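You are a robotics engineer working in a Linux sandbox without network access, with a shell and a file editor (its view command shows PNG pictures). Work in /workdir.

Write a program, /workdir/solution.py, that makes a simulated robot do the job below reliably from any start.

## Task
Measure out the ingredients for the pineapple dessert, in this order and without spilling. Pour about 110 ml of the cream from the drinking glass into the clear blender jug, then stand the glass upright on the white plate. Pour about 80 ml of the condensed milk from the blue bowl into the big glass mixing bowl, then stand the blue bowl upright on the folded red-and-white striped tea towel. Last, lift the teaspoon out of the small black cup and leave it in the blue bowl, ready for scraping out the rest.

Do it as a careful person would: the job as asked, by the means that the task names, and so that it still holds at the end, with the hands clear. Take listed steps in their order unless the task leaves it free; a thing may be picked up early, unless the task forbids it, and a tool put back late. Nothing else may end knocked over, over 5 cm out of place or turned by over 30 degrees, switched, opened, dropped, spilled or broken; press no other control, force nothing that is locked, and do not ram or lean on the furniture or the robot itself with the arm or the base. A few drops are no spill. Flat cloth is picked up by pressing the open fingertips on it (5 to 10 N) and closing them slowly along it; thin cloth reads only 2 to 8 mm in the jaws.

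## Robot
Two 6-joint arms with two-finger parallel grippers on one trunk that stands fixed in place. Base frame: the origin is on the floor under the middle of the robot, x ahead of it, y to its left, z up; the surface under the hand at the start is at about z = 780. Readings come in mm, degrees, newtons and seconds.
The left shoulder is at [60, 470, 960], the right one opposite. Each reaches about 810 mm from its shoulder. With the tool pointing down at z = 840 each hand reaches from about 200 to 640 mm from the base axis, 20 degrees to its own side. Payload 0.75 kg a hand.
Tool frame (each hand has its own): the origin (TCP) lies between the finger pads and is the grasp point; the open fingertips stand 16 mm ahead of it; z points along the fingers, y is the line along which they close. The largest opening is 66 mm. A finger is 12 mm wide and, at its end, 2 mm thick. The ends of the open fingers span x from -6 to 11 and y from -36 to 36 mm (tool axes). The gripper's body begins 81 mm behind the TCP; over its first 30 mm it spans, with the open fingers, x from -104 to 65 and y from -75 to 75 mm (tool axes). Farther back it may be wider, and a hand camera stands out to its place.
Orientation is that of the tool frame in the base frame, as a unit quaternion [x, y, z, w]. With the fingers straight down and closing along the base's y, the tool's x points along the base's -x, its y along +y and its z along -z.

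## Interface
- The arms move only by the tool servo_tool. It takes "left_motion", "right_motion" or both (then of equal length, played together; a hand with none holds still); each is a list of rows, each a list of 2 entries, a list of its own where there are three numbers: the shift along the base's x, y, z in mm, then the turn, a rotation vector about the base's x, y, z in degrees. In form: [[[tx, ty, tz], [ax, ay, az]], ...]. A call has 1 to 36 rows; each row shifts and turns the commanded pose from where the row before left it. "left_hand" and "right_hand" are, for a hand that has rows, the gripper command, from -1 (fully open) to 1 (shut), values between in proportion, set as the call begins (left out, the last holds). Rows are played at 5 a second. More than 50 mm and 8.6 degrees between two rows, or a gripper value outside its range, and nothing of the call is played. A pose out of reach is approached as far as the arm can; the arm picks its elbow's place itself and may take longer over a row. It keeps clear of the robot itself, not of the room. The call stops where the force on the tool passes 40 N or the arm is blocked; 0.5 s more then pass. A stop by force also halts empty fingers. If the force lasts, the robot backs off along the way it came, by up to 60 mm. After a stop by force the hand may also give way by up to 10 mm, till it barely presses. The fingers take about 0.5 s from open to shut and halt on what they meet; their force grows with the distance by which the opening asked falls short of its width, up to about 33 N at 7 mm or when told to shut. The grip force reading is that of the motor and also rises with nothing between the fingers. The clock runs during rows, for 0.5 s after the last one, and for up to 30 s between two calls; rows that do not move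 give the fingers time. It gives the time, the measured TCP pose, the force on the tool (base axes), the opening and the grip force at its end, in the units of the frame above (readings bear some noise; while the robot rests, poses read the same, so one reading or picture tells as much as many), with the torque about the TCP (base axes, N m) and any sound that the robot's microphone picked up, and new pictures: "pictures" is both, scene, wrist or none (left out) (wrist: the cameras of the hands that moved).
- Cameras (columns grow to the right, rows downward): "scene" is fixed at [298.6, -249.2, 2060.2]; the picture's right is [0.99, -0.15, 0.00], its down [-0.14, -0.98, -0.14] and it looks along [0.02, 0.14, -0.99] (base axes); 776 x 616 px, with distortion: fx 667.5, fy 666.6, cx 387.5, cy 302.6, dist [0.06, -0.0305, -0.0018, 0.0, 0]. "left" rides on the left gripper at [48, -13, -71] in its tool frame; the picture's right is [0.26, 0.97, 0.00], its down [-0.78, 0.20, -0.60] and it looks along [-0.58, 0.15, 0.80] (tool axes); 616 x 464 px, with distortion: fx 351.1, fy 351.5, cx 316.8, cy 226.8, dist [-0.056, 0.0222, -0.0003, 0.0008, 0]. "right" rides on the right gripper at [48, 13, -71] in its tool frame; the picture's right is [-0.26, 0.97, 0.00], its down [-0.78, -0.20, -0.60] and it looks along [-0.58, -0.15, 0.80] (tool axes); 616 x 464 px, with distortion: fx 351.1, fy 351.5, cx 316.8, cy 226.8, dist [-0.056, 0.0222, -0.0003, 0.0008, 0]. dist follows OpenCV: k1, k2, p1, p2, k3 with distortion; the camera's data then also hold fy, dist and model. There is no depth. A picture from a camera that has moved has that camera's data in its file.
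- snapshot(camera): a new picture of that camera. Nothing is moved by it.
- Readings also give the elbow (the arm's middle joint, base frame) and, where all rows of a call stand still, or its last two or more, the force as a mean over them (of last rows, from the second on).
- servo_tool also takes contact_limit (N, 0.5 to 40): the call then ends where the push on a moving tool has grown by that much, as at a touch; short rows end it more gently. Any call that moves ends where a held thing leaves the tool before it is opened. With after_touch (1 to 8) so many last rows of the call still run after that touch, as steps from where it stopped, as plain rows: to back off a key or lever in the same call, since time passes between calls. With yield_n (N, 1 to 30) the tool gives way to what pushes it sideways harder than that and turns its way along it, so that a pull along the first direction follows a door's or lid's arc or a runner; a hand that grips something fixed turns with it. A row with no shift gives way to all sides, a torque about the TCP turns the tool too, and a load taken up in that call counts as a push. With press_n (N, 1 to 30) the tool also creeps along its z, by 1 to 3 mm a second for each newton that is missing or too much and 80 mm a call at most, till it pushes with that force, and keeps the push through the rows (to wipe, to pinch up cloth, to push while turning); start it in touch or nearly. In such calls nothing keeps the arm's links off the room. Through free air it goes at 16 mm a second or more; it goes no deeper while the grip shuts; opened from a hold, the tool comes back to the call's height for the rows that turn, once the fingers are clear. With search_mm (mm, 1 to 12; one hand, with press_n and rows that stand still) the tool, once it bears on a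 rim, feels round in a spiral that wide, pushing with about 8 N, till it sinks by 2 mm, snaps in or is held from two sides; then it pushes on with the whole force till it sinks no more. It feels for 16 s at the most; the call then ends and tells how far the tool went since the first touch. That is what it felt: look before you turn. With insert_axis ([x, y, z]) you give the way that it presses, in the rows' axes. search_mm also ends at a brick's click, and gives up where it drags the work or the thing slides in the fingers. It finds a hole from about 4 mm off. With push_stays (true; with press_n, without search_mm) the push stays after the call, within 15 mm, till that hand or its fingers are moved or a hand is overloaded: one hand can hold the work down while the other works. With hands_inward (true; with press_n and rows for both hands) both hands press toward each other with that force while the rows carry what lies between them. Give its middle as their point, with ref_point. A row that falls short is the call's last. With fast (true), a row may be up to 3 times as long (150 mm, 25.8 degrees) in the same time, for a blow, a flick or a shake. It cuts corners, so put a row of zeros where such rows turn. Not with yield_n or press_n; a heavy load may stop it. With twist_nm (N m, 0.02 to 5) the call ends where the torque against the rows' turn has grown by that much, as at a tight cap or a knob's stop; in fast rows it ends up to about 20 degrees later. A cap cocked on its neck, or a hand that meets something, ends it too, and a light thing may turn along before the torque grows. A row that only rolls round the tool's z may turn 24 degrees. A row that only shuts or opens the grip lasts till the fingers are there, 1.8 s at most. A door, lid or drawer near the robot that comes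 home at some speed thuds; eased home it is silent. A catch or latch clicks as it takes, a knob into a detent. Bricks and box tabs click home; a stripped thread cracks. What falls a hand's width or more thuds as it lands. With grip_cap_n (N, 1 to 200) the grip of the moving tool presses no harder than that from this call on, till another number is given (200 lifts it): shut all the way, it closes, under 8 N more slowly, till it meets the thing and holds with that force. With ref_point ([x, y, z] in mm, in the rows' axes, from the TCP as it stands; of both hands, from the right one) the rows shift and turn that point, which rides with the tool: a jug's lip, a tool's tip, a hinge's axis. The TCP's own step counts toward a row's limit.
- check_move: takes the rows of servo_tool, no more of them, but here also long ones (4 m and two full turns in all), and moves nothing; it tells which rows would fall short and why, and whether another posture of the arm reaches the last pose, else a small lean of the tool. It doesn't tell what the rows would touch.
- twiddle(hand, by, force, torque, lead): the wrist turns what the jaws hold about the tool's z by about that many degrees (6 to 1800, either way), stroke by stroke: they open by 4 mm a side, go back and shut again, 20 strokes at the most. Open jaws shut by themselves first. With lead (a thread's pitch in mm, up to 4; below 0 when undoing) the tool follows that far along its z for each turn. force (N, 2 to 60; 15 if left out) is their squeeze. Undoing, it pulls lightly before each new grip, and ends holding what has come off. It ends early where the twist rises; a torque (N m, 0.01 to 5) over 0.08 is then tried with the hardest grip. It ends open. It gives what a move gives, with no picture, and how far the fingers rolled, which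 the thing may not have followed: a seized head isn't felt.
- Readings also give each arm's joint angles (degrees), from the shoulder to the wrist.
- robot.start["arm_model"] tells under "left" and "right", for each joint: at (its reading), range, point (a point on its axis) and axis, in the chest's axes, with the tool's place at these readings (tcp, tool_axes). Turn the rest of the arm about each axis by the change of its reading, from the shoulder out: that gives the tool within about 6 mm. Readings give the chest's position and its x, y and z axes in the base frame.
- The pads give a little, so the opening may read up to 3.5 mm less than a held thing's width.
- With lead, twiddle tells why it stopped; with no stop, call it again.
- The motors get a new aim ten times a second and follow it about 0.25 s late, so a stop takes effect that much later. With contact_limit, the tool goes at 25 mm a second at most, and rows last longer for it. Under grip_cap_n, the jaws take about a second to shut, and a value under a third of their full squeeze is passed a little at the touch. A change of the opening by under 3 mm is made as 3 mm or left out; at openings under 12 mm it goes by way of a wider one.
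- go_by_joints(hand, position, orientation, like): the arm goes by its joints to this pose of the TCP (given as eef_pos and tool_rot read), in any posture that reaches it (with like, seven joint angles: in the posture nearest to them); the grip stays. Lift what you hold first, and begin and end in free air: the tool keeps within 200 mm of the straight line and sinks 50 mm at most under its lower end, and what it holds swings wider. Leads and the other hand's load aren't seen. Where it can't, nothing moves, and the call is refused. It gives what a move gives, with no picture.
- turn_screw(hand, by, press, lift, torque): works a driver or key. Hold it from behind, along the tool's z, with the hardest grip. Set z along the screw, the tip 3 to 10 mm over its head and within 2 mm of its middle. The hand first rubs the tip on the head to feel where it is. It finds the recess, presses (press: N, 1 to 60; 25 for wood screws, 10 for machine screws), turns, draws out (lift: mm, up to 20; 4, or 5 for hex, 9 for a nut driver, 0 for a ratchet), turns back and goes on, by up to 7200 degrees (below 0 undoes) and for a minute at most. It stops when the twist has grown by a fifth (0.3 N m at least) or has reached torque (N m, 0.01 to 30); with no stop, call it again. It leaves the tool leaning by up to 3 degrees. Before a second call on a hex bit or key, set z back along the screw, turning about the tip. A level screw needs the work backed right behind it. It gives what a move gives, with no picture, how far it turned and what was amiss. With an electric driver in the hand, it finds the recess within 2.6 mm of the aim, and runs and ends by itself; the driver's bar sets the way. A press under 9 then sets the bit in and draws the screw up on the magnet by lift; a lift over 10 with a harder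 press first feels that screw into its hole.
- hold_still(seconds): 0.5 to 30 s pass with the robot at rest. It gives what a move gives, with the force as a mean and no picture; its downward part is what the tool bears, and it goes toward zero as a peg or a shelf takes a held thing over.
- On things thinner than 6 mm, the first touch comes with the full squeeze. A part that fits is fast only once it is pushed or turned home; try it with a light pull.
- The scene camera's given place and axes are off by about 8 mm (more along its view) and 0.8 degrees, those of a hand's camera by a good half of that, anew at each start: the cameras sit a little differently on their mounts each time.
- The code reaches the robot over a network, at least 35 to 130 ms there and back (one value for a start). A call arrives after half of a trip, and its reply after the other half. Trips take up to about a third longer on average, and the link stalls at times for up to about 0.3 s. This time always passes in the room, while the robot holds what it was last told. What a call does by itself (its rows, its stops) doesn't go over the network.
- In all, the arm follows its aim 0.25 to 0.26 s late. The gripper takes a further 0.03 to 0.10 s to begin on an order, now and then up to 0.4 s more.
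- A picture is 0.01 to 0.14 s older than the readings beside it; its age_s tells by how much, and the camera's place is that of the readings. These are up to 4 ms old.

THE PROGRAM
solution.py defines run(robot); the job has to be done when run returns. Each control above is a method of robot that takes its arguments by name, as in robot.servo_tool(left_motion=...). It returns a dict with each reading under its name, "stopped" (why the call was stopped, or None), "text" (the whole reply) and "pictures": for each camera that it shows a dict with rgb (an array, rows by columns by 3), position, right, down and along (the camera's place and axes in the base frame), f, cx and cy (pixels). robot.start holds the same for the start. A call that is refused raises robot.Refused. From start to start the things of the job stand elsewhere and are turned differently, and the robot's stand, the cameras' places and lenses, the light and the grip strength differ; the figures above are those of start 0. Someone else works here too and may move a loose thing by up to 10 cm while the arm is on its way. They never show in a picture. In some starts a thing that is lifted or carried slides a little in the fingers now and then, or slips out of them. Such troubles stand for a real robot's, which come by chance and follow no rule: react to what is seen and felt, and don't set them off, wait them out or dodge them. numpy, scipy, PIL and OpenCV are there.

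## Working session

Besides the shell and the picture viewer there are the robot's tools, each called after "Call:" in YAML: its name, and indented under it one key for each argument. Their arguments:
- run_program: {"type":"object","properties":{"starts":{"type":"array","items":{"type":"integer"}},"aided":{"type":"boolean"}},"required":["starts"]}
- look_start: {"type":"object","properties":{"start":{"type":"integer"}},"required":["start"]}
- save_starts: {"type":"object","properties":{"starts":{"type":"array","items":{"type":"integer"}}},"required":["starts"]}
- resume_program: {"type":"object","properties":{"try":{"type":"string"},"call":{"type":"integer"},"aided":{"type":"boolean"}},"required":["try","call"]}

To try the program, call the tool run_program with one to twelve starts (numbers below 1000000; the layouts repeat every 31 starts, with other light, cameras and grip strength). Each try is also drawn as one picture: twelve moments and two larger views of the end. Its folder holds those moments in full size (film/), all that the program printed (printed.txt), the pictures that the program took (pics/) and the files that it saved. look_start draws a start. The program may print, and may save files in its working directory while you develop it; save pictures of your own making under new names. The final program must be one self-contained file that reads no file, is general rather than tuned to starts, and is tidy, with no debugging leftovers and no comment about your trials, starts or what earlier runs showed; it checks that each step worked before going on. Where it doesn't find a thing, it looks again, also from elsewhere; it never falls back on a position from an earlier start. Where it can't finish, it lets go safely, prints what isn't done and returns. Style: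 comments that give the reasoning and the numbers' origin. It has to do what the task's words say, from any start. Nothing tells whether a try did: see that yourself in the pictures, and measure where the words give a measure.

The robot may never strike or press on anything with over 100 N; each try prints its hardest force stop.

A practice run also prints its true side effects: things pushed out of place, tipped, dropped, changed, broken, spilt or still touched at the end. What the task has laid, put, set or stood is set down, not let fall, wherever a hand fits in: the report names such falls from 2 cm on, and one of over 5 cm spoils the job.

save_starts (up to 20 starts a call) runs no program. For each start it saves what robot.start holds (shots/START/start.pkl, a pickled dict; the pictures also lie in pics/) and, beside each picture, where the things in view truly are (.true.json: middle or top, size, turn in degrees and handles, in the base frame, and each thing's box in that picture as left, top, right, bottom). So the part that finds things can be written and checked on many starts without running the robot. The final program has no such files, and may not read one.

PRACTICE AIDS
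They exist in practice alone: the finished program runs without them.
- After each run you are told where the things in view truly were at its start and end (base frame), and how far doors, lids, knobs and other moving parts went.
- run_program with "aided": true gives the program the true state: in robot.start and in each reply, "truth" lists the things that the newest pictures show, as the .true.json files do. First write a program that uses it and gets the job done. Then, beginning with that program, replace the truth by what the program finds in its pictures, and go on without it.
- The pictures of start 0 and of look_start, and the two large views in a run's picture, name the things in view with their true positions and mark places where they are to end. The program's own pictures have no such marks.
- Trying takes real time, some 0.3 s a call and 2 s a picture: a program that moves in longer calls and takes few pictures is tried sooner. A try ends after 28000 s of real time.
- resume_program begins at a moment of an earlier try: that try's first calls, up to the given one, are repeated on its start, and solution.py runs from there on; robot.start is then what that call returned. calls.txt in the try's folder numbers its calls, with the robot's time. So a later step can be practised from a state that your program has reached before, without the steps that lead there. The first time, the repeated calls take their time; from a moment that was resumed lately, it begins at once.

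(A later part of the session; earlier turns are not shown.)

```bash
cd /workdir; sed -n 420,860p dev/final.py
```

```text
    Every term votes along 40 spokes. Hidden spokes do not vote, but with less than in_view in sight the score drops.
    """
    step = 2  # mm; about one pixel of the fixed camera
    pad = int(max(max(sum(pairs, ())) for _, _, pairs, _ in pattern) / step) + 2
    nx, ny = np.ceil(np.broadcast_to(reach, 2) / step).astype(int)
    cells = np.mgrid[-nx - pad : nx + pad + 1, -ny - pad : ny + pad + 1, :1]
    grid = centre + step * np.moveaxis(cells, 0, -1)[:, :, 0]
    plans = {z: camera.shades(grid + z * Z) for z in {term[0] for term in pattern}}  # as if seen from straight above

    def shifted(plan, dx, dy):
        move = np.array([[1, 0, pad + dy / step], [0, 1, pad + dx / step]])
        return cv2.warpAffine(plan, move, (2 * ny + 1, 2 * nx + 1), flags=cv2.INTER_LINEAR | cv2.WARP_INVERSE_MAP)

    spokes = ring(1, a=AROUND[::3])[:, :2]
    votes = cast = 0
    for (z, shade, pairs, full), spoke in product(pattern, spokes):
        at = {radius: shifted(plans[z][shade], *(radius * spoke)) for radius in set(sum(pairs, ()))}
        vote = np.clip(np.min([at[more] - at[less] for more, less in pairs], 0) / full, -1, 1)
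        votes, cast = votes + np.nan_to_num(vote), cast + np.isfinite(vote)
    score = votes / np.maximum(cast, in_view * len(spokes) * len(pattern))
    best = np.unravel_index(score.argmax(), score.shape)
    blobs = ndimage.label(score >= score[best] - 0.06)[0]  # the score has a flat top: take its middle
    return grid[pad:-pad, pad:-pad][blobs == blobs[best]].mean(0), score[best]


def covered_towel(camera, near):
    """The towel's place when the bowl hides its pattern: the middle of the smallest circle round its red corners.

    Unless that circle spans the towel's diagonal, too few corners show, and it counts as still lying at near.
    """
    grid = near + np.moveaxis(np.mgrid[-200:201:2, -200:201:2, :1], 0, -1)[:, :, 0]  # it can have been moved by 10 cm
    red = camera.shades(grid)[RED]
    spots = grid[ndimage.binary_opening(red > np.nanmedian(red) + 0.5, np.ones((2, 2)))]
    middle, radius = cv2.minEnclosingCircle(spots[:, :2].astype(np.float32))
    return np.r_[middle, near[2]] if 90 < radius < 120 else near


def jug_handle(camera, place):
    """The heading of the jug's handle: a dark spot 100 to 120 mm out, with the spout's dark edge opposite."""

    def light(radii, z, aside):
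        return camera.shades(place + ring(radii, z, AROUND[:, None] + aside / DEG))[LIGHT]

    radii = np.arange(100, 121, 2)
    handle = np.minimum(light(radii, -14, -9), light(radii, -14, 9)) - light(radii, -14, 0)
    radii = np.arange(80, 88)
    spout = np.min([light(radii + 5, 0, 180), light(radii, 0, 160), light(radii, 0, 200)], 0) - light(radii, 0, 180)
    score = sum(np.nan_to_num(np.clip(cue, 0, 0.6)).max(1) for cue in (handle, spout))
    return AROUND[ndimage.gaussian_filter1d(score, 1, mode="wrap").argmax()] * DEG


# ---------------------------------------------------------------------------------------------------------------------
# The two vessels that are poured from, and how a hand's camera reads their pose and level
# ---------------------------------------------------------------------------------------------------------------------


@dataclass
class Edge:
    """How a vessel's rim, or the shore of the liquid in it, shows in a picture."""

    mix: tuple  # the mix of red, green and blue that falls outward across it
    facing: float  # it shows where the wall's inside faces the camera by this cosine at least
    reach: float  # how far to either side it is looked for: less than the distance to any edge like it


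@dataclass
class Vessel:
    """A vessel's frame has its origin in the middle of the rim, z up its axis and the fingers at its -x.

    A level is the depth of the liquid's surface below the rim, on the axis.
    """

    # The job
    thing: Thing
    side: str  # the hand that works on its side of the worktop
    receiver: Thing
    millilitres: float
    stand: Thing
    stand_z: float  # height of the surface that it is to stand on
    # Its shape
    rim: float  # radius of the rim's visible edge
    foot: float  # radius at the foot
    depths: tuple  # with radii: the profile of the inside, from rim to floor
    radii: tuple
    gauge: float  # what it holds, as a multiple of that coarse profile's volume
    # Its looks
    clear: bool
    band: tuple  # radii on the rim
    beside: tuple  # radii next to the rim
    edges: tuple  # the rim's and the shore's
    hue_step: float  # difference in blueness between the liquid and what lies round it
    look_from: float  # the nearest distance from which the whole rim shows past the fingers
    # The grip
    grip_radius: float  # where the TCP goes: in the wall, this far from the axis
    grip_depth: float  # and this far down it
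    flare: float  # the wall's lean there
    play: float  # how far the wall may lie off the pads' plane
    hinge: tuple  # the line through the TCP, in the tool's axes, that it can rock about; None if it sits firmly
    least_overlap: float  # with less of the fingers on the wall it is not tilted; a fresh grip has 22 mm
    yaws: range  # headings from the fingers across the vessel that keep the arm on its own side
    # Pouring
    lip: float  # where the liquid leaves, in degrees round the rim from opposite the fingers
    run_off: float  # seconds until the stream has thinned to drops
    lead: float  # degrees by which the liquid is expected to be ahead of the tilt read; the lip holds some back

    @property
    def height(self):
        return self.thing.top - TABLE

    def inside(self, depth):
        return np.interp(depth, self.depths, self.radii)

    def volume(self, level):
        depth = np.linspace(level, self.depths[-1], 100)
        return self.gauge * np.mean(np.pi * self.inside(depth) ** 2) * (depth[-1] - level) / 1000

    def tilt_keeping(self, volume):
        """The tilt at which this volume just stays in: each slice keeps the segment that lies below the lip."""
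        tilts = np.arange(1.0, 90)
        depth = np.linspace(0, self.depths[-1], 200)
        r = self.inside(depth)
        chord = np.clip((r[0] - depth / np.tan(tilts / DEG)[:, None]) / r, -1, 1)
        kept = (r**2 * (np.arccos(chord) - chord * np.sqrt(1 - chord**2))).mean(1) * depth[-1] / 1000
        return np.interp(-volume, -self.gauge * kept, tilts)

    def shore(self, level, slope, a=AROUND):
        """The line where a surface with this level and this slope along x and y meets the wall."""
        depth = level
        for _ in range(5):
            depth = level - self.inside(depth) * (slope[0] * np.cos(a) + slope[1] * np.sin(a))
        return ring(self.inside(depth), -depth, a)

    def outline(self):
        """Points round the outside: at the rim, half way down and at the foot."""
        radii = np.linspace(self.rim + 1, self.foot, 3)
        return np.vstack([ring(radius, -self.height * s, AROUND[::8]) for s, radius in zip((0, 0.5, 1), radii)])

    def grip(self, back=0.0):
        """The tool's pose for the pinch, or drawn back from it up the wall.

        The hand leans 35 degrees along the wall, as its camera does, so that the camera looks down into the vessel.
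        """
        downward = pose(R=np.column_stack([Y, X, -Z]))
        on_wall = pose(-self.grip_radius * X) @ turn(Y, -self.flare) @ pose((back - self.grip_depth) * Z)
        return on_wall @ downward @ turn(Y, 35)


# The grips end short of the liquid, which stands 30 mm or more below the glass's rim and 22 mm below the bowl's.
CREAM = Vessel(
    GLASS, "right", receiver=JUG, millilitres=110, stand=PLATE, stand_z=789,
    rim=37.3, foot=35, depths=(0, 84), radii=(37.7, 33.3), gauge=1.0,
    clear=True, band=(37.6, 38.8), beside=(35, 41.5), edges=(Edge((0.7, 0, -0.3), -1, 1.5), Edge(None, 0.08, 1.5)),
    hue_step=0.25, look_from=175,
    grip_radius=35.5, grip_depth=10, flare=0, play=6, hinge=(0.6, 0, 0.8), least_overlap=13,
    yaws=range(-35, 41, 5), lip=-12, run_off=6, lead=-3,
)
MILK = Vessel(
    BOWL, "left", receiver=MIXING_BOWL, millilitres=80, stand=TOWEL, stand_z=798,
    rim=66.5, foot=42, depths=(0, 22.3, 33, 54), radii=(64, 55.4, 51, 40), gauge=1.07,
    clear=False, band=(65,), beside=(68,), edges=(Edge((-1, 0, 1), -0.02, 4), Edge((1, 0, -0.3), 0.22, 1.5)),
    hue_step=0.8, look_from=230,
    grip_radius=64, grip_depth=13, flare=20, play=0.5, hinge=None, least_overlap=17,
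    yaws=range(-90, 21, 5), lip=0, run_off=10, lead=-3,
)


@dataclass
class Sighting:
    """A vessel's pose, its level and the vertical, with the shares of rim and shore in view that bear them out."""

    V: np.ndarray
    level: float
    up: np.ndarray
    rim_share: float
    pool_share: float

    # Glare and a background of like colour blot out a third of a true outline; stray edges line up along half at most.
    @property
    def rim_seen(self):
        return self.rim_share > 0.55

    @property
    def pool_seen(self):
        return self.pool_share > 0.55


def inward_cosine(vessel, camera, points):
    """How squarely the wall's inner side faces the camera at these points, as a cosine."""
    flare = (vessel.inside(-points[:, 2] - 2) - vessel.inside(2 - points[:, 2])) / 4
    to_camera = camera.T[:3, 3] - points
    inward = -(to_camera[:, :2] * points[:, :2]).sum(1) / norm(points[:, :2], axis=1)
    return (inward + flare * to_camera[:, 2]) / norm(to_camera, axis=1)


def shades_at(camera, poses, points):
    """The shades at these points of a vessel, for each of these poses of it."""
    return camera.shades(points @ poses[:, :3, :3].transpose(0, 2, 1) + poses[:, None, :3, 3])


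def rim_votes(vessel, camera, poses, a):
    """For each pose and each angle round the rim: from -1 to 1, how much it looks like the rim there.

    The bowl's is bluer than what lies beside it. The glass's is darker or, where it catches the light, bluer.
    """

    def at(radius):
        light, blue, _ = shades_at(camera, poses, ring(radius, a=a))
        return blue - light * vessel.clear

    band, beside = (np.fmax.reduce([at(radius) for radius in radii]) for radii in (vessel.band, vessel.beside))
    return np.clip((band - beside) / 0.5, -1, 1)


def search_vessel(vessel, camera, V, up, about, spread, levels, doubt):
    """A coarse pose, level and vertical: the best of many guesses, redrawn round the leaders with ever less scatter.

    The guesses shift and turn V in the frame `about` by up to spread, lean the vertical by up to doubt degrees and,
    if a range of levels is given, cover that range.
    """

    def likeness(points):  # 1 for the pool's hue, falling to 0 for that of what lies round it
        blue = shades_at(camera, poses, points)[BLUE]
        return np.maximum(1 - np.abs(blue - hue) / vessel.hue_step, 0)

    if levels:
        middle = ring(np.linspace(3, 25, 6)[:, None], -levels[0]).reshape(-1, 3)
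        hue = np.nanmedian(shades_at(camera, V[None], middle)[BLUE])
    random, a = np.random.default_rng(0), AROUND[::3]
    x = random.uniform(-1, 1, (8000, 9))  # shift, turn, lean of the vertical and level, as shares of their ranges
    for scatter in (0.25, 0.17, 0.11, 0.07, 0.04, 0.02, 0):
        moves = np.tile(np.eye(4), (len(x), 1, 1))
        moves[:, :3, 3] = x[:, :3] * spread[:3]
        moves[:, :3, :3] = Rotation.from_rotvec(x[:, 3:6] * spread[3:], degrees=True).as_matrix()
        poses = about @ moves @ inv(about) @ V
        ups = up + x[:, 6:8] @ V[:3, :2].T * doubt / DEG
        level = np.interp(x[:, 8:], (-1, 1), levels or (0, 0))
        votes = np.nan_to_num(rim_votes(vessel, camera, poses, a))
        if levels:
            u = (ups[:, None] @ poses[:, :3, :3]).transpose(2, 0, 1)
            shore, margin = vessel.shore(level, -u[:2] / u[2], a), (0.02 + scatter / 2) * np.array([1, 1, 0])
            votes += np.nan_to_num(likeness(shore * (1 - margin)) - likeness(shore * (1 + margin))) / 2
        order = np.argsort(0.02 * (x[:, :8] ** 2).sum(1) - votes.mean(1))  # among equals, the nearest to V wins
        copies = (np.arange(2000) % 40 > 0)[:, None]  # each of the 50 leaders stays, with 39 scattered copies
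        x = np.repeat(x[order[:50]], 40, axis=0) + scatter * random.normal(size=(2000, 9)) * copies
    return poses[order[0]], level[order[0], 0], unit(ups[order[0]])


def fit_vessel(vessel, camera, V, level, coarse_up, up, standing):
    """Refine a coarse sighting: fit the rim and, if there is a level, the shore to the edges in the picture.

    The unknowns x are the vessel's shift (3) and tilt (2), the level, and the pool's slope in the vessel (2).
    """

    def placed(x):
        return V @ pose(x[:3]) @ turn([x[3], x[4], 0])

    def slope(x):
        return x[6:] / DEG * (not standing)

    def curves(x, a=AROUND):
        return [ring(vessel.rim, 0.0, a)] + ([vessel.shore(x[5], slope(x), a)] if level else [])

    def off_level(x, up):
        u = up @ placed(x)[:3, :3]
        return (u[:2] / u[2] + slope(x)) * DEG * bool(standing or level)

    def off_pads(x):  # the pads' middle plane lies 2.8 mm inside the rim's edge
        _, _, lean, aside = placed(x)[1]
        return (aside - vessel.rim * np.sqrt(1 - lean**2) + 2.8) / vessel.play * (not standing)

    def misfit(x):  # the edges in pixels, then 11 expectations in units of their likely errors
        eye = camera.seen_from(placed(x))
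        off_edges = [((eye.project(P) - found) * normals).sum(1) for P, (found, normals, _, _) in zip(curves(x), edges)]
        return np.concatenate(off_edges + [(x - guess) / 10, off_level(x, up) / (3 if standing else 2), [off_pads(x)]])

    x = np.r_[np.zeros(5), level, 0, 0]
    x[6:] = -off_level(x, coarse_up)
    guess = x.copy()
    pixels_per_mm = camera.f[0] / norm(V[:3, 3] - camera.T[:3, 3])
    for spans in np.geomspace([edge.reach for edge in vessel.edges], 0.5, 4):  # the search narrows to 0.5 mm
        eye, edges, spans = camera.seen_from(placed(x)), [], np.maximum(spans * pixels_per_mm, 2)
        for points, ahead, edge, span in zip(curves(x), curves(x, AROUND + 0.01), vessel.edges, spans):
            uv, normals = eye.across(points, ahead)
            found, strength = find_edges(eye, uv, -normals, span, edge.mix)
            in_view = np.isfinite(eye.colours(np.stack([uv - 3 * normals, uv + 3 * normals]))).all((0, 2))
            in_view &= inward_cosine(vessel, eye, points - 2 * Z) > edge.facing
            good = in_view & (strength > max(2.0, 0.2 * np.percentile(strength, 90)))
            edges.append((found, normals * good[:, None], good, in_view))
        outlier = np.r_[np.repeat(spans[: len(edges)] / 4, len(AROUND)), [np.inf] * 11]
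        x = solve(misfit, solve(misfit, x, 4 * outlier, 2), outlier)
    # A point bears the fit out if its edge lies within a pixel and, on the rim, has the rim's colour.
    _, _, good, in_view = map(np.array, zip(*edges))
    good &= np.abs(misfit(x)[:-11].reshape(len(edges), -1)) < 1
    good[0] &= ~(rim_votes(vessel, camera, placed(x)[None], AROUND)[0] < 0.2)
    shares = good.sum(1) / np.maximum(in_view.sum(1), len(AROUND) / 6)  # a shorter arc proves little
    return Sighting(placed(x), x[5], unit(placed(x)[:3, :3] @ np.r_[-slope(x), 1]), *np.r_[shares, 0][:2])


def sight_vessel(vessel, camera, V, up, standing, levels=None):
    """Find a vessel expected at V and, if a range of levels is given, its level; all in the tool frame."""

    def found(V, about, spread, levels=None):
        doubt = 0 if standing else 4  # a load bends the arm by some degrees more than is read
        coarse = search_vessel(vessel, camera, V, up, about, spread, levels, doubt)
        return fit_vessel(vessel, camera, *coarse, up, standing)

    if not standing:  # it can slide between the pads and swivel about them, but hardly leave their plane
        return found(V, np.eye(4), (8, 4, 12, 5, 20, 5), levels)
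    # It may have been moved by 10 cm: search that far, as well as where it is expected.
    matches = [match(camera.seen_from(V), vessel.thing.pattern, z * Z, 130, 1) for z in range(-16, 17, 4)]
    centre, _ = max(matches, key=lambda pair: pair[1])
    seen = max((found(G, G, (10, 10, 16, 3, 3, 0)) for G in (V, V @ pose(centre))), key=lambda fit: fit.rim_share)
    return found(seen.V, seen.V, (1, 1, 2, 6, 6, 0), levels) if levels else seen


def squared(V):
    """A held vessel's pose in the tool frame, spun about its axis so that the fingers are at its -x."""
    x, y, _ = -inv(V)[:3, 3]
    return V @ turn(Z, np.arctan2(y, x) * DEG)


# ---------------------------------------------------------------------------------------------------------------------
# The teaspoon's shape and looks
# ---------------------------------------------------------------------------------------------------------------------

# The spoon's frame has its origin at the end of the handle, z along the handle toward the head, and x out of its upper
# face. It is 140 mm long and 30 mm wide. BELLY is the point that the head rests on, SPOON the part beyond the fingers.
BELLY = np.array([-12, 0, 135])
SPOON = np.array([(0, 0, 50), (0, 0, 75), (0, 0, 100), (-5, 15, 120), (-5, -15, 120), BELLY])


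def spoon_pose(belly, bearing, slope):
    """The spoon with its handle pointing along the heading `bearing` and rising by `slope`."""
    return upright(belly, bearing) @ turn(Y, -slope) @ pose(R=np.column_stack([Z, Y, -X])) @ pose(-BELLY)


def is_lying(S):
    return S[2, 3] < TABLE + 30


def handle_outline(margin=0.0, with_head=False):
    """Points up one edge of the handle, round its end and down the other edge."""
    z, a = np.r_[np.arange(4.0, 61, 3), np.arange(104, 131, 3) if with_head else []], np.linspace(-1.2, 1.2, 9)
    half = margin + np.interp(z, (4, 12, 22, 35, 50, 64, 104, 116, 131), (4.25, 4.35, 4.25, 3.95, 3.3, 2.4, 12, 15, 12))
    y, z = np.r_[-half[::-1], half[0] * np.sin(a), half], np.r_[z[::-1], 4 - (4 + margin) * np.cos(a), z]
    return np.column_stack([np.interp(z, (0, 16, 26, 50, 64), (0, -2.5, -2.4, -0.5, 0)), y, z])  # the end curls up


def swung(S, bearing):
    """The spoon turned about the vertical through the end of its handle."""
    return stepped(S, 0, bearing * Z)


def find_spoon(camera, poses, reach, step, with_head=False):
    """The best of these poses, shifted level by up to reach, after its score: steel is bluer than the wood round it."""
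    n = int(reach / step)
    shifts = step * np.mgrid[-n : n + 1, -n : n + 1, :1].reshape(3, -1).T[:, None]
    outer = handle_outline(3.5, with_head)[::2]
    inner = np.maximum(outer * [1, 0, 1], (-9, 0, 4))  # the matching points on the handle's middle line
    best = (-1, poses[0])
    for S in poses:
        on, off = (camera.shades(apply(S, points) + shifts)[BLUE] for points in (inner, outer))
        votes = np.nan_to_num(np.clip((on - off) / 0.3, -1, 1))
        score = np.minimum(votes, votes[:, ::-1]).mean(1)  # both sides have to agree
        best = max(best, (score.max(), pose(shifts[score.argmax(), 0]) @ S), key=lambda pair: pair[0])
    return best


def fit_spoon(camera, S):
    """Fit the handle's outline to its edges; its width in the picture gives its distance."""
    points = handle_outline()
    ahead = points + np.gradient(points, axis=0) / 100

    def placed(x):
        return pose(x[:3]) @ swung(S, x[3])

    def misfit(x):  # the edges in pixels, then the change from S, which is within about 5 mm and 5 degrees
        return np.r_[((camera.seen_from(placed(x)).project(points) - found) * weights).sum(1), x / 5]

    x = np.zeros(4)
    for span in (12, 6, 3, 2):
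        uv, normals = camera.seen_from(placed(x)).across(points, ahead)
        normals *= np.sign(((uv - uv.mean(0)) * normals).sum())  # outward
        found, strength = find_edges(camera, uv, normals, span, (-1, 0, 1))
        weights = normals * (strength > 3)[:, None]
        x = solve(misfit, x, np.r_[[span / 2] * len(points), [np.inf] * 4])
    return placed(x)


def crosses_rim(camera):
    """Whether something breaks the blue rim for 4 degrees, as the handle does; the camera is in the bowl's frame."""
    blue = camera.shades(ring(np.array([[62], [64], [66]]), a=np.arange(360) / DEG))[BLUE].max(0)
    return ndimage.minimum_filter1d(blue < 0.4 * np.nanmedian(blue), 4, mode="wrap").any()


# ---------------------------------------------------------------------------------------------------------------------
# A hand
# ---------------------------------------------------------------------------------------------------------------------

SIGHT = unit(np.array([0, -0.27, 1]))  # in a hand camera's axes: the line of sight that just clears the fingertips


class Hand:
    """One arm with its gripper and camera.

    aim is the pose last commanded and reading the pose that the motors report; under load the soft joints leave the
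    two a few cm apart. lean turns the reading into the fingers' true direction.
    """

    def __init__(self, robot, side):
        self.robot, self.side = robot, side
        self.held = None  # points on what the fingers hold, in the tool frame
        self.lean = np.eye(4)
        self.note(robot.start)
        self.aim = self.reading
        self.mount = fit_mount(side, Camera(robot.start["pictures"][side]), self.width)

    def note(self, reply):
        """Take the readings from a reply, and raise if it tells of a stop or a lost load."""
        rotation = Rotation.from_quat(reply[self.side + "_tool_rot"]).as_matrix()
        self.reading = pose(reply[self.side + "_eef_pos"], rotation)
        self.width = reply[self.side + "_width"]
        self.push = reply[self.side + "_ft_force"][2]
        stopped = reply.get("stopped") or ""
        if stopped:
            self.aim = self.reading
        # Empty jaws shut to 0; the thinnest thing held, the bowl's wall, reads 3 mm.
        if self.held is not None and (self.width < 1 or "left the tool" in stopped):
            self.held = None
            raise Dropped(f"the load slipped out of the {self.side} hand")
        if stopped:
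            raise Trouble(f"the {self.side} arm stopped: {stopped}")

    @property
    def at(self):
        """The best guess of the fingers' pose."""
        return self.reading @ self.lean

    @property
    def up(self):
        """The vertical, in the tool frame."""
```

```bash
cd /workdir; sed -n 860,1290p dev/final.py
```

```text
        """The vertical, in the tool frame."""
        return self.at[2, :3]

    def level_by(self, up):
        """Take the vertical from a liquid's surface. The readings are 2 to 6 degrees off, so 9 is a misreading."""
        if angle(up, self.reading[2, :3]) < 9:
            self.lean = turn_onto(up, self.reading[2, :3])

    def play(self, aims, opening=None, still=0):
        """Command these poses, five a second, then rest for `still` rows."""
        steps = [self.aim]
        for aim in aims:
            start = steps[-1]
            shift, rotation = step_between(start, aim)
            n = int(max(norm(shift) / 45, norm(rotation) / 8)) + 1  # a row may be 50 mm and 8.6 degrees
            steps += [stepped(start, shift * (k + 1) / n, rotation * (k + 1) / n) for k in range(n)]
        steps += steps[-1:] * still
        for first in range(0, len(steps) - 1, 36):  # a call may have 36 rows
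            part = steps[first : first + 37]
            order = {self.side + "_motion": [np.array(step_between(a, b)).tolist() for a, b in zip(part, part[1:])]}
            if opening is not None:
                order[self.side + "_hand"] = 1 - 2 * opening / WIDE
            reply = self.robot.servo_tool(**order)
            self.aim = part[-1]
            self.note(reply)
            if "out of reach" in reply["text"]:  # the rest of the rows has not been played
                self.aim = self.reading
                return

    def follow(self, poses, **options):
        """Take the fingers through these poses, aiming beyond them by the present sag."""
        shift, rotation = step_between(self.at, self.aim @ self.lean)
        # A lag beyond what the load can explain comes from a contact and must not wind up.
        shift, rotation = unit(shift) * min(norm(shift), 40), unit(rotation) * min(norm(rotation), 9)
        aims = [stepped(T, shift, rotation) @ inv(self.lean) for T in poses]
        self.play(line(self.aim, aims[0], 35) + aims[1:], **options)

    def trace(self, poses, **options):
        """Like follow, but without a jump at the outset: the distance from the first pose fades out on the way."""
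        shift, rotation = step_between(poses[0], self.at)
        left = 1 - eased(len(poses) - 1)
        self.follow([stepped(T, shift * s, rotation * s) for T, s in zip(poses[1:], left)], **options)

    def reach(self, goal, pace, within, **options):
        """Go straight to goal at pace mm a row, and correct until within so many mm and half as many degrees."""
        for _ in range(4):
            self.follow(line(self.at, goal, pace), still=1, **options)
            shift, rotation = step_between(self.at, goal)
            if norm(shift) < within and norm(rotation) < within / 2:
                break

    def arrive(self, goal, pace, within):
        """Like reach, before pouring or letting go: to fall short by more than friction explains is a trouble."""
        self.reach(goal, pace, within)
        shift, rotation = step_between(self.at, goal)
        if norm(shift) > within + 12 or norm(rotation) > within / 2 + 6:
            raise Trouble(f"the {self.side} hand falls short of its goal")

    def view(self, T, target, distance):
        """The pose, turned like T, that shows target from this distance, just above the fingertips in the picture."""
        return pose(target - T[:3, :3] @ apply(self.mount, distance * SIGHT), T[:3, :3])

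    def close_in(self, T, grip, sight, name):
        """Bring the open fingers round the thing at T in stages, looking again at each; returns its last pose.

        grip(back) is the tool's pose in the thing's frame, that far short of the grip.
        sight(T) gives the thing's pose from a new picture.
        """
        # A stage is repeated while the miss is more than enough. One beyond the slack, which shrinks with each look,
        # means that the thing has moved. Sideways, half open jaws have only 12 mm to spare once they are astride.
        for back, enough, slack, sideways in ((55, 18, 35, 35), (30, 12, 25, 12), (0, 3, 15, 12)):
            for share in (1, 0.8, 0.6):
                self.reach(T @ grip(back), 20, 5 if back > 30 else 2, opening=HALF_OPEN)
                T = sight(T)
                miss = (inv(self.at) @ T @ grip(back))[:3, 3]
                if norm(miss) > share * slack or abs(miss[1]) > share * sideways:
                    raise Trouble(f"the {name} is no longer where it was")
                if norm(miss) < enough:
                    break
        return T

    def shut_on(self, name, outline):
        self.play([], opening=0, still=6)  # the fingers need 0.5 s and may begin 0.5 s late
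        if self.width < 1.5:
            raise Trouble(f"the fingers missed the {name}")
        self.held = outline

    def lower_until_borne(self, depth):
        """Sink in steps of 2.5 mm, by depth at most, until something takes the weight; then ease off."""
        heights, pushes = [], []
        for _ in range(int(depth / 2.5)):
            self.play([raised(self.aim, -2.5)], still=1)
            heights.append(self.reading[2, 3])
            pushes.append(self.push)
            # Friction shows as a steady push, so only a rise counts. A contact adds 1 N a mm with the arm stretched
            # and 5 N a mm with it folded. A soft one shows first in that the hand, once the joints have come unstuck,
            # sinks by less than half the steps.
            stalled = len(heights) > 3 and heights[-4] - heights[-1] < 3.5 < heights[0] - heights[-1]
            if self.push > min(pushes[-6:]) + (4 if stalled else 10):
                self.play([raised(self.aim, 3)], still=1)
                return

    def release(self):
        """Open in two stages, so that a finger inside a vessel does not shove it."""
        self.held = None
        for opening in (20, HALF_OPEN):
            if self.width < opening - 3:
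                self.play([], opening=opening, still=3)

    def wait(self, seconds):
        self.note(self.robot.hold_still(seconds=seconds))

    def look(self):
        """A picture from the hand's camera, placed in the tool frame, without the fingers."""
        camera = Camera(self.robot.snapshot(camera=self.side)["pictures"][self.side]).placed(self.mount)
        camera.hide(finger_outlines(camera, self.width))
        return camera

    def bulk(self, T):
        """Centres and radii of balls that cover arm, hand and load with the tool at T."""
        balls = hand_balls(self.width)
        elbow = elbow_at(self.side, joints(self.side, T))
        arm = np.vstack([np.linspace(apply(T, -WRIST * Z), elbow, 8), np.linspace(elbow, SHOULDERS[self.side], 8)])
        load = np.empty((0, 3)) if self.held is None else apply(T, self.held)
        return np.vstack([apply(T, balls[:, :3]), arm, load]), np.r_[balls[:, 3], [45] * len(arm), [12] * len(load)]


# ---------------------------------------------------------------------------------------------------------------------
# The room
# ---------------------------------------------------------------------------------------------------------------------

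WORKTOP = (0, 0, 5000, 0, TABLE)  # as an obstacle


class Room:
    """Where the things stand, and ways for the hands among them."""

    def __init__(self, robot):
        self.robot = robot
        self.hands = {side: Hand(robot, side) for side in SHOULDERS}
        self.places = {}  # the middle of each thing's top
        self.handle = 0.0  # heading of the jug's handle
        self.scene_error = np.zeros(3)
        self.shun_spoon = True  # until its turn comes, the spoon in the cup is an obstacle

    def scene(self):
        """A picture from the fixed camera, without the arms, what they hold and 10 mm round them."""
        camera = Camera(self.robot.snapshot(camera="scene")["pictures"]["scene"]).seen_from(pose(self.scene_error))
        for hand in self.hands.values():
            balls = zip(*hand.bulk(hand.at))
            camera.hide([camera.project(centre + ring(radius + 10, a=AROUND[::8])) for centre, radius in balls])
        return camera

    def correct(self, error):
        """The fixed camera's pose is off, by cm at the worktop; shift it and all it has shown to agree with a hand."""
        self.scene_error = self.scene_error + error
        self.places = {thing: place - error for thing, place in self.places.items()}

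    def spot(self, camera, things, in_view=0.8):
        """Note where the picture shows these things, and return those that it does not show."""
        missing = []
        for thing in things:
            if thing in self.places:  # it can have been moved by 10 cm
                centre, reach = self.places[thing], 130
            else:  # all of the worktop that the arms reach
                centre, reach = np.array([460, -60, thing.top]), (340, 580)
            patterns = filter(None, (thing.pattern, thing.filled))
            place, score = max((match(camera, p, centre, reach, in_view) for p in patterns), key=lambda pair: pair[1])
            if score < 0.5:  # three votes in four have to be for it
                missing.append(thing)
                continue
            self.places[thing] = place
            if thing is JUG and in_view >= 0.8:
                self.handle = jug_handle(camera, place)
        return missing

    def has_moved(self, thing):
        """Whether the fixed camera shows the thing farther from its place than a partial view can explain."""
        place = self.places[thing]
        self.spot(self.scene(), [thing], thing.in_view)
        return norm(self.places[thing] - place) > 15

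    def views(self):
        """Pictures to search: the fixed camera's first, then with an arm elsewhere and through that arm's camera."""
        yield self.scene()
        if all(hand.held is None for hand in self.hands.values()):
            for bearing, hand in product((0, -35, 60), self.hands.values()):
                self.park(hand, bearing)
                cameras = self.scene(), hand.look().seen_from(inv(hand.at))
                self.park(hand)
                yield from cameras

    def survey(self, things):
        """Look until all these things are found."""
        for camera in self.views():
            things = self.spot(camera, things)
            if not things:
                return
        raise Unseen("cannot find the " + ", the ".join(thing.name for thing in things))

    def obstacles(self, *left_out):
        """Upright cylinders (x, y, radius, foot, top)."""
        solids = [WORKTOP, (-1820, 0, 2000, 0, 835)]  # the second is the robot's stand, which reaches to x = 180
        for thing, place in self.places.items():
            if thing in left_out:
                continue
            solids += [(*place[:2], radius, foot, top + place[2] - thing.top) for radius, foot, top in thing.solids]
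            if thing is CUP and self.shun_spoon:  # whichever way the handle points
                solids.append((*place[:2], 70, 850, 890))
            if thing is JUG:
                for out, foot in ((108, 880), (85, 860), (-70, 950)):  # its handle in two pieces, and its spout
                    solids.append((*(place + out * heading(self.handle))[:2], 16, foot, JUG.top))
        return solids

    def travel(self, hand, goal):
        """Take an empty hand to goal: up, over with all joints turning evenly, and down, by the way with most room."""
        start, goal = hand.aim, goal @ inv(hand.lean)
        ways = []
        for rise, fall in product((0, 50, 100, 160), repeat=2):
            A, B = raised(start, rise), raised(goal, fall)
            if all(joint_room(hand.side, [T]) > 0 for T, height in ((A, rise), (B, fall)) if height):
                way = line(start, A, 35) + swing(hand.side, A, B) + line(B, goal, 35)
                # The first 30 mm are left out, as the hand may begin close to what it has just let go.
                onward = [T for T in way if norm(step_between(start, T)[0]) > 30] + [goal]
                clear = clearance(hand.side, onward, self.obstacles(), WIDE)
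                ways.append((min(clear, 60) - (rise + fall) / 20, clear, way))
        _, clear, way = max(ways, key=lambda option: option[0])
        if clear < 0:
            raise Trouble(f"no free way for the {hand.side} hand")
        hand.play(way, opening=WIDE, still=1)

    def carry(self, hand, goal, obstacles):
        """Take a loaded hand to goal in straight lines, which keep it level: up, over and down."""
        start = hand.at
        low, high = sorted((start, goal), key=lambda T: T[2, 3])

        def corners(aside, turned, extra):  # straight above the lower end may be out of reach
            over_low = stepped(low, aside, turned * step_between(low, high)[1])
            tops = [raised(T, high[2, 3] + extra - T[2, 3]) for T in (over_low, high)]
            return (tops if low is start else tops[::-1]) + [goal]

        def merit_of(option):  # a detour has to pay for itself in room
            ends = corners(*option)
            way = [T for A, B in zip([start] + ends, ends) for T in line(A, B, 45)]
            return merit(hand.side, way[1:], obstacles, hand.width, hand.held) - norm(option[0]) / 30 - option[2] / 20

        asides = [np.zeros(3)] + [r * heading(a) for r in (40, 90) for a in range(0, 360, 45)]
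        for corner in corners(*max(product(asides, (0, 0.5), (0, 40, 100)), key=merit_of)):
            if norm(np.r_[step_between(hand.at, corner)]) > 12:
                hand.reach(corner, 16, 12)  # 80 mm/s, eased in and out, hardly stirs a liquid

    def park(self, hand, bearing=35):
        """Fold the arm up, well above the jug's height and turned outward, off the things."""
        outward = 1 if hand.side == "left" else -1
        self.travel(hand, tool_at(hand.side, [bearing * outward, -15, 95, 0, 100, 0]))

    def withdraw(self, hand):
        """Let go and rise out of whatever the fingers are in, then park."""
        hand.release()
        hand.reach(raised(hand.at, 70), 10, 15)
        self.park(hand)


# ---------------------------------------------------------------------------------------------------------------------
# The steps of the job
# ---------------------------------------------------------------------------------------------------------------------


class Portion:
    """Pours the measure out of a vessel and stands the vessel in its place.

    Both vessels are wider than the jaws open, so they are pinched by the wall and poured over the far side.
    """

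    def __init__(self, room, vessel):
        self.room, self.vessel, self.thing = room, vessel, vessel.thing
        self.hand = room.hands[vessel.side]
        self.in_hand = inv(vessel.grip())  # the vessel's pose in the tool frame
        self.home = None  # where it was taken from
        self.level = None
        self.keep = None  # ml that are to stay in the vessel
        self.lead = vessel.lead
        self.tipped = False  # whether it has been poured from since the level was read
        self.fell = False  # whether it has slipped out of the fingers since then

    @property
    def short(self):
        """Millilitres still to be poured."""
        return self.vessel.volume(self.level) - self.keep

    @property
    def poured(self):
        """Whether what is missing is less than a further stage may be off: 2 degrees of the glass, 0.7 of the bowl."""
        return self.short < 0.075 * self.vessel.millilitres

    @property
    def brim_tilt(self):
        """The tilt at which the liquid reaches the lip."""
        return self.vessel.tilt_keeping(self.vessel.volume(self.level))

    @property
    def levels(self):
        """Where to look for the level: a narrow range keeps other round edges from passing for it."""
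        if not self.level:
            return 15, 50  # it holds more than the measure, and is not brimful
        sunk = 45 if self.tipped or self.fell else 4  # the whole measure is 30 mm in the glass
        return self.level - 4, min(self.level + sunk, self.vessel.depths[-1] - 3)

    @property
    def held_at(self):
        return self.hand.at @ self.in_hand

    def best_yaw(self, poses_at, purpose, *left_out, needed=3):
        """The vessel's yaw that gives the hand most margin in the poses that poses_at(yaw) lists."""
        obstacles = self.room.obstacles(self.thing, *left_out)

        def merit_of(yaw):
            return merit(self.hand.side, poses_at(yaw), obstacles, HALF_OPEN)

        return best_of(self.vessel.yaws, merit_of, f"{purpose} the {self.thing.name}", needed)

    # -- The standing vessel --

    def view_of(self, V, distance):
        """The tool's pose for a look into the vessel."""
        T = V @ self.vessel.grip()
        if not self.vessel.flare:  # only from straight above is all of a steep wall in view
            T = turn_onto((T @ self.hand.mount)[:3, :3] @ SIGHT, -Z) @ T
        return self.hand.view(T, V[:3, 3], distance)

    def handling(self, V):
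        """The poses that the hand takes at a standing vessel: gripping, about to grip, lifting and looking."""
        grip = self.vessel.grip
        return [V @ grip(), V @ grip(55), raised(V @ grip(), 150), self.view_of(V, self.vessel.look_from)]

    def facing(self, needed=-np.inf):
        """The standing vessel's pose, spun so that its -x is the best side for the fingers. A look needs no room."""
        place = self.room.places[self.thing]
        return upright(place, self.best_yaw(lambda yaw: self.handling(upright(place, yaw)), "grip", needed=needed))

    def sight_standing(self, V, levels=None):
        """Look at the vessel expected at V; returns its pose and the sighting."""
        hand = self.hand
        seen = sight_vessel(self.vessel, hand.look(), inv(hand.at) @ V, hand.up, True, levels)
        if not seen.rim_seen:
            raise Unseen(f"cannot make out the {self.thing.name}")
        if seen.pool_seen:
            hand.level_by(seen.up)
        self.room.places[self.thing] = apply(hand.at, seen.V[:3, 3])
        return upright(self.room.places[self.thing], yaw_of(V)), seen

    def inspect(self):
        """Find the vessel from well above; then read its level from close up until two readings agree."""
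        known = [] if self.tipped or self.fell or not self.level else [self.level]
        for higher, aside in ((0, 0), (30, 25), (-15, -25)):  # from another place, glare and shadow fall elsewhere
            with suppress(Unseen):
                V = self.facing()
                self.room.travel(self.hand, self.view_of(pose(aside * Y) @ V, 290 + higher))
                V, _ = self.sight_standing(V)
                readings = [np.inf]
                for _ in range(4):
                    self.hand.reach(self.view_of(V, self.vessel.look_from + higher), 30, 6)
                    V, seen = self.sight_standing(V, self.levels)
                    if seen.pool_seen:
                        readings.append(seen.level)
                        if abs(readings[-1] - readings[-2]) < 0.6:
                            self.level, self.tipped = np.mean(readings[-2:] + 2 * known), False
                            return
                if known:  # cream hardly shows against the white plate, and none has left since the last reading
                    return
            self.room.park(self.hand)
            self.room.spot(self.room.scene(), [self.thing])
        raise Trouble(f"cannot read the level in the {self.thing.name}")

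    def locate(self):
        """Inspect the vessel, and learn from it how far the fixed camera is off."""
        room, thing = self.room, self.thing
        for _ in range(4):
            place = room.places[thing]
            self.inspect()
            error, room.places[thing] = (place - room.places[thing]) * [1, 1, 0], place
            if norm(error) < 15:
                room.correct(error)
                return
            # A large difference may also mean that the vessel has been moved: it counts only if it has not.
            room.park(self.hand)
            room.survey([thing])
            if norm(room.places[thing] - place) < 6:
                room.correct(error)
        raise Trouble(f"the cameras disagree about the {thing.name}")

    def pick(self):
        hand, vessel, V = self.hand, self.vessel, self.facing(needed=3)
        self.room.travel(hand, self.view_of(V, vessel.look_from))
        V = hand.close_in(V, vessel.grip, lambda V: self.sight_standing(V)[0], self.thing.name)
        self.home, self.in_hand = V[:3, 3], inv(vessel.grip())
        hand.shut_on(self.thing.name, apply(self.in_hand, vessel.outline()))
        # The vessel settles in the fingers as they take its weight: see how, and right it.
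        self.bring(raised(V, 35), 8, 12)
        self.check_hold()
        self.bring(raised(V, 40), 8, 8)

    # -- The held vessel --

    def bring(self, V, pace, within):
        self.hand.arrive(V @ inv(self.in_hand), pace, within)

    def carry(self, V):
        self.room.carry(self.hand, V @ inv(self.in_hand), self.room.obstacles(self.thing))

    def check_hold(self):
        """See how the vessel hangs in the fingers now; returns the level."""
        vessel, hand, sightings = self.vessel, self.hand, []
        V, obstacles = upright(self.held_at[:3, 3], yaw_of(self.held_at)), self.room.obstacles(self.thing)
        for shift, seconds in ((None, 5), (-35 * X, 5), (35 * Y, 12), (-35 * Y, 20)):
            if shift is not None:  # look again, against another background if there is room
                aside = raised(V @ pose(shift), 10)
                free = merit(hand.side, [aside @ inv(self.in_hand)], obstacles, hand.width, hand.held) > 8
                self.bring(aside if free else V, 4, 8)
            hand.wait(seconds)  # for the liquid to calm down and run off the wall
            seen = sight_vessel(vessel, hand.look(), self.in_hand, hand.up, False, self.levels)
            if seen.rim_seen and seen.pool_seen:
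                sightings.append(seen)
            # An edge behind the glass can only make the pool look too wide, and so too high: after pouring from the
            # glass, take the lower of two readings.
            if len(sightings) == (2 if self.tipped and vessel.clear else 1):
                break
        if not sightings:
            raise Unseen(f"cannot see how the {self.thing.name} hangs")
        seen = max(sightings, key=lambda seen: seen.level)
        self.in_hand = squared(seen.V)
```

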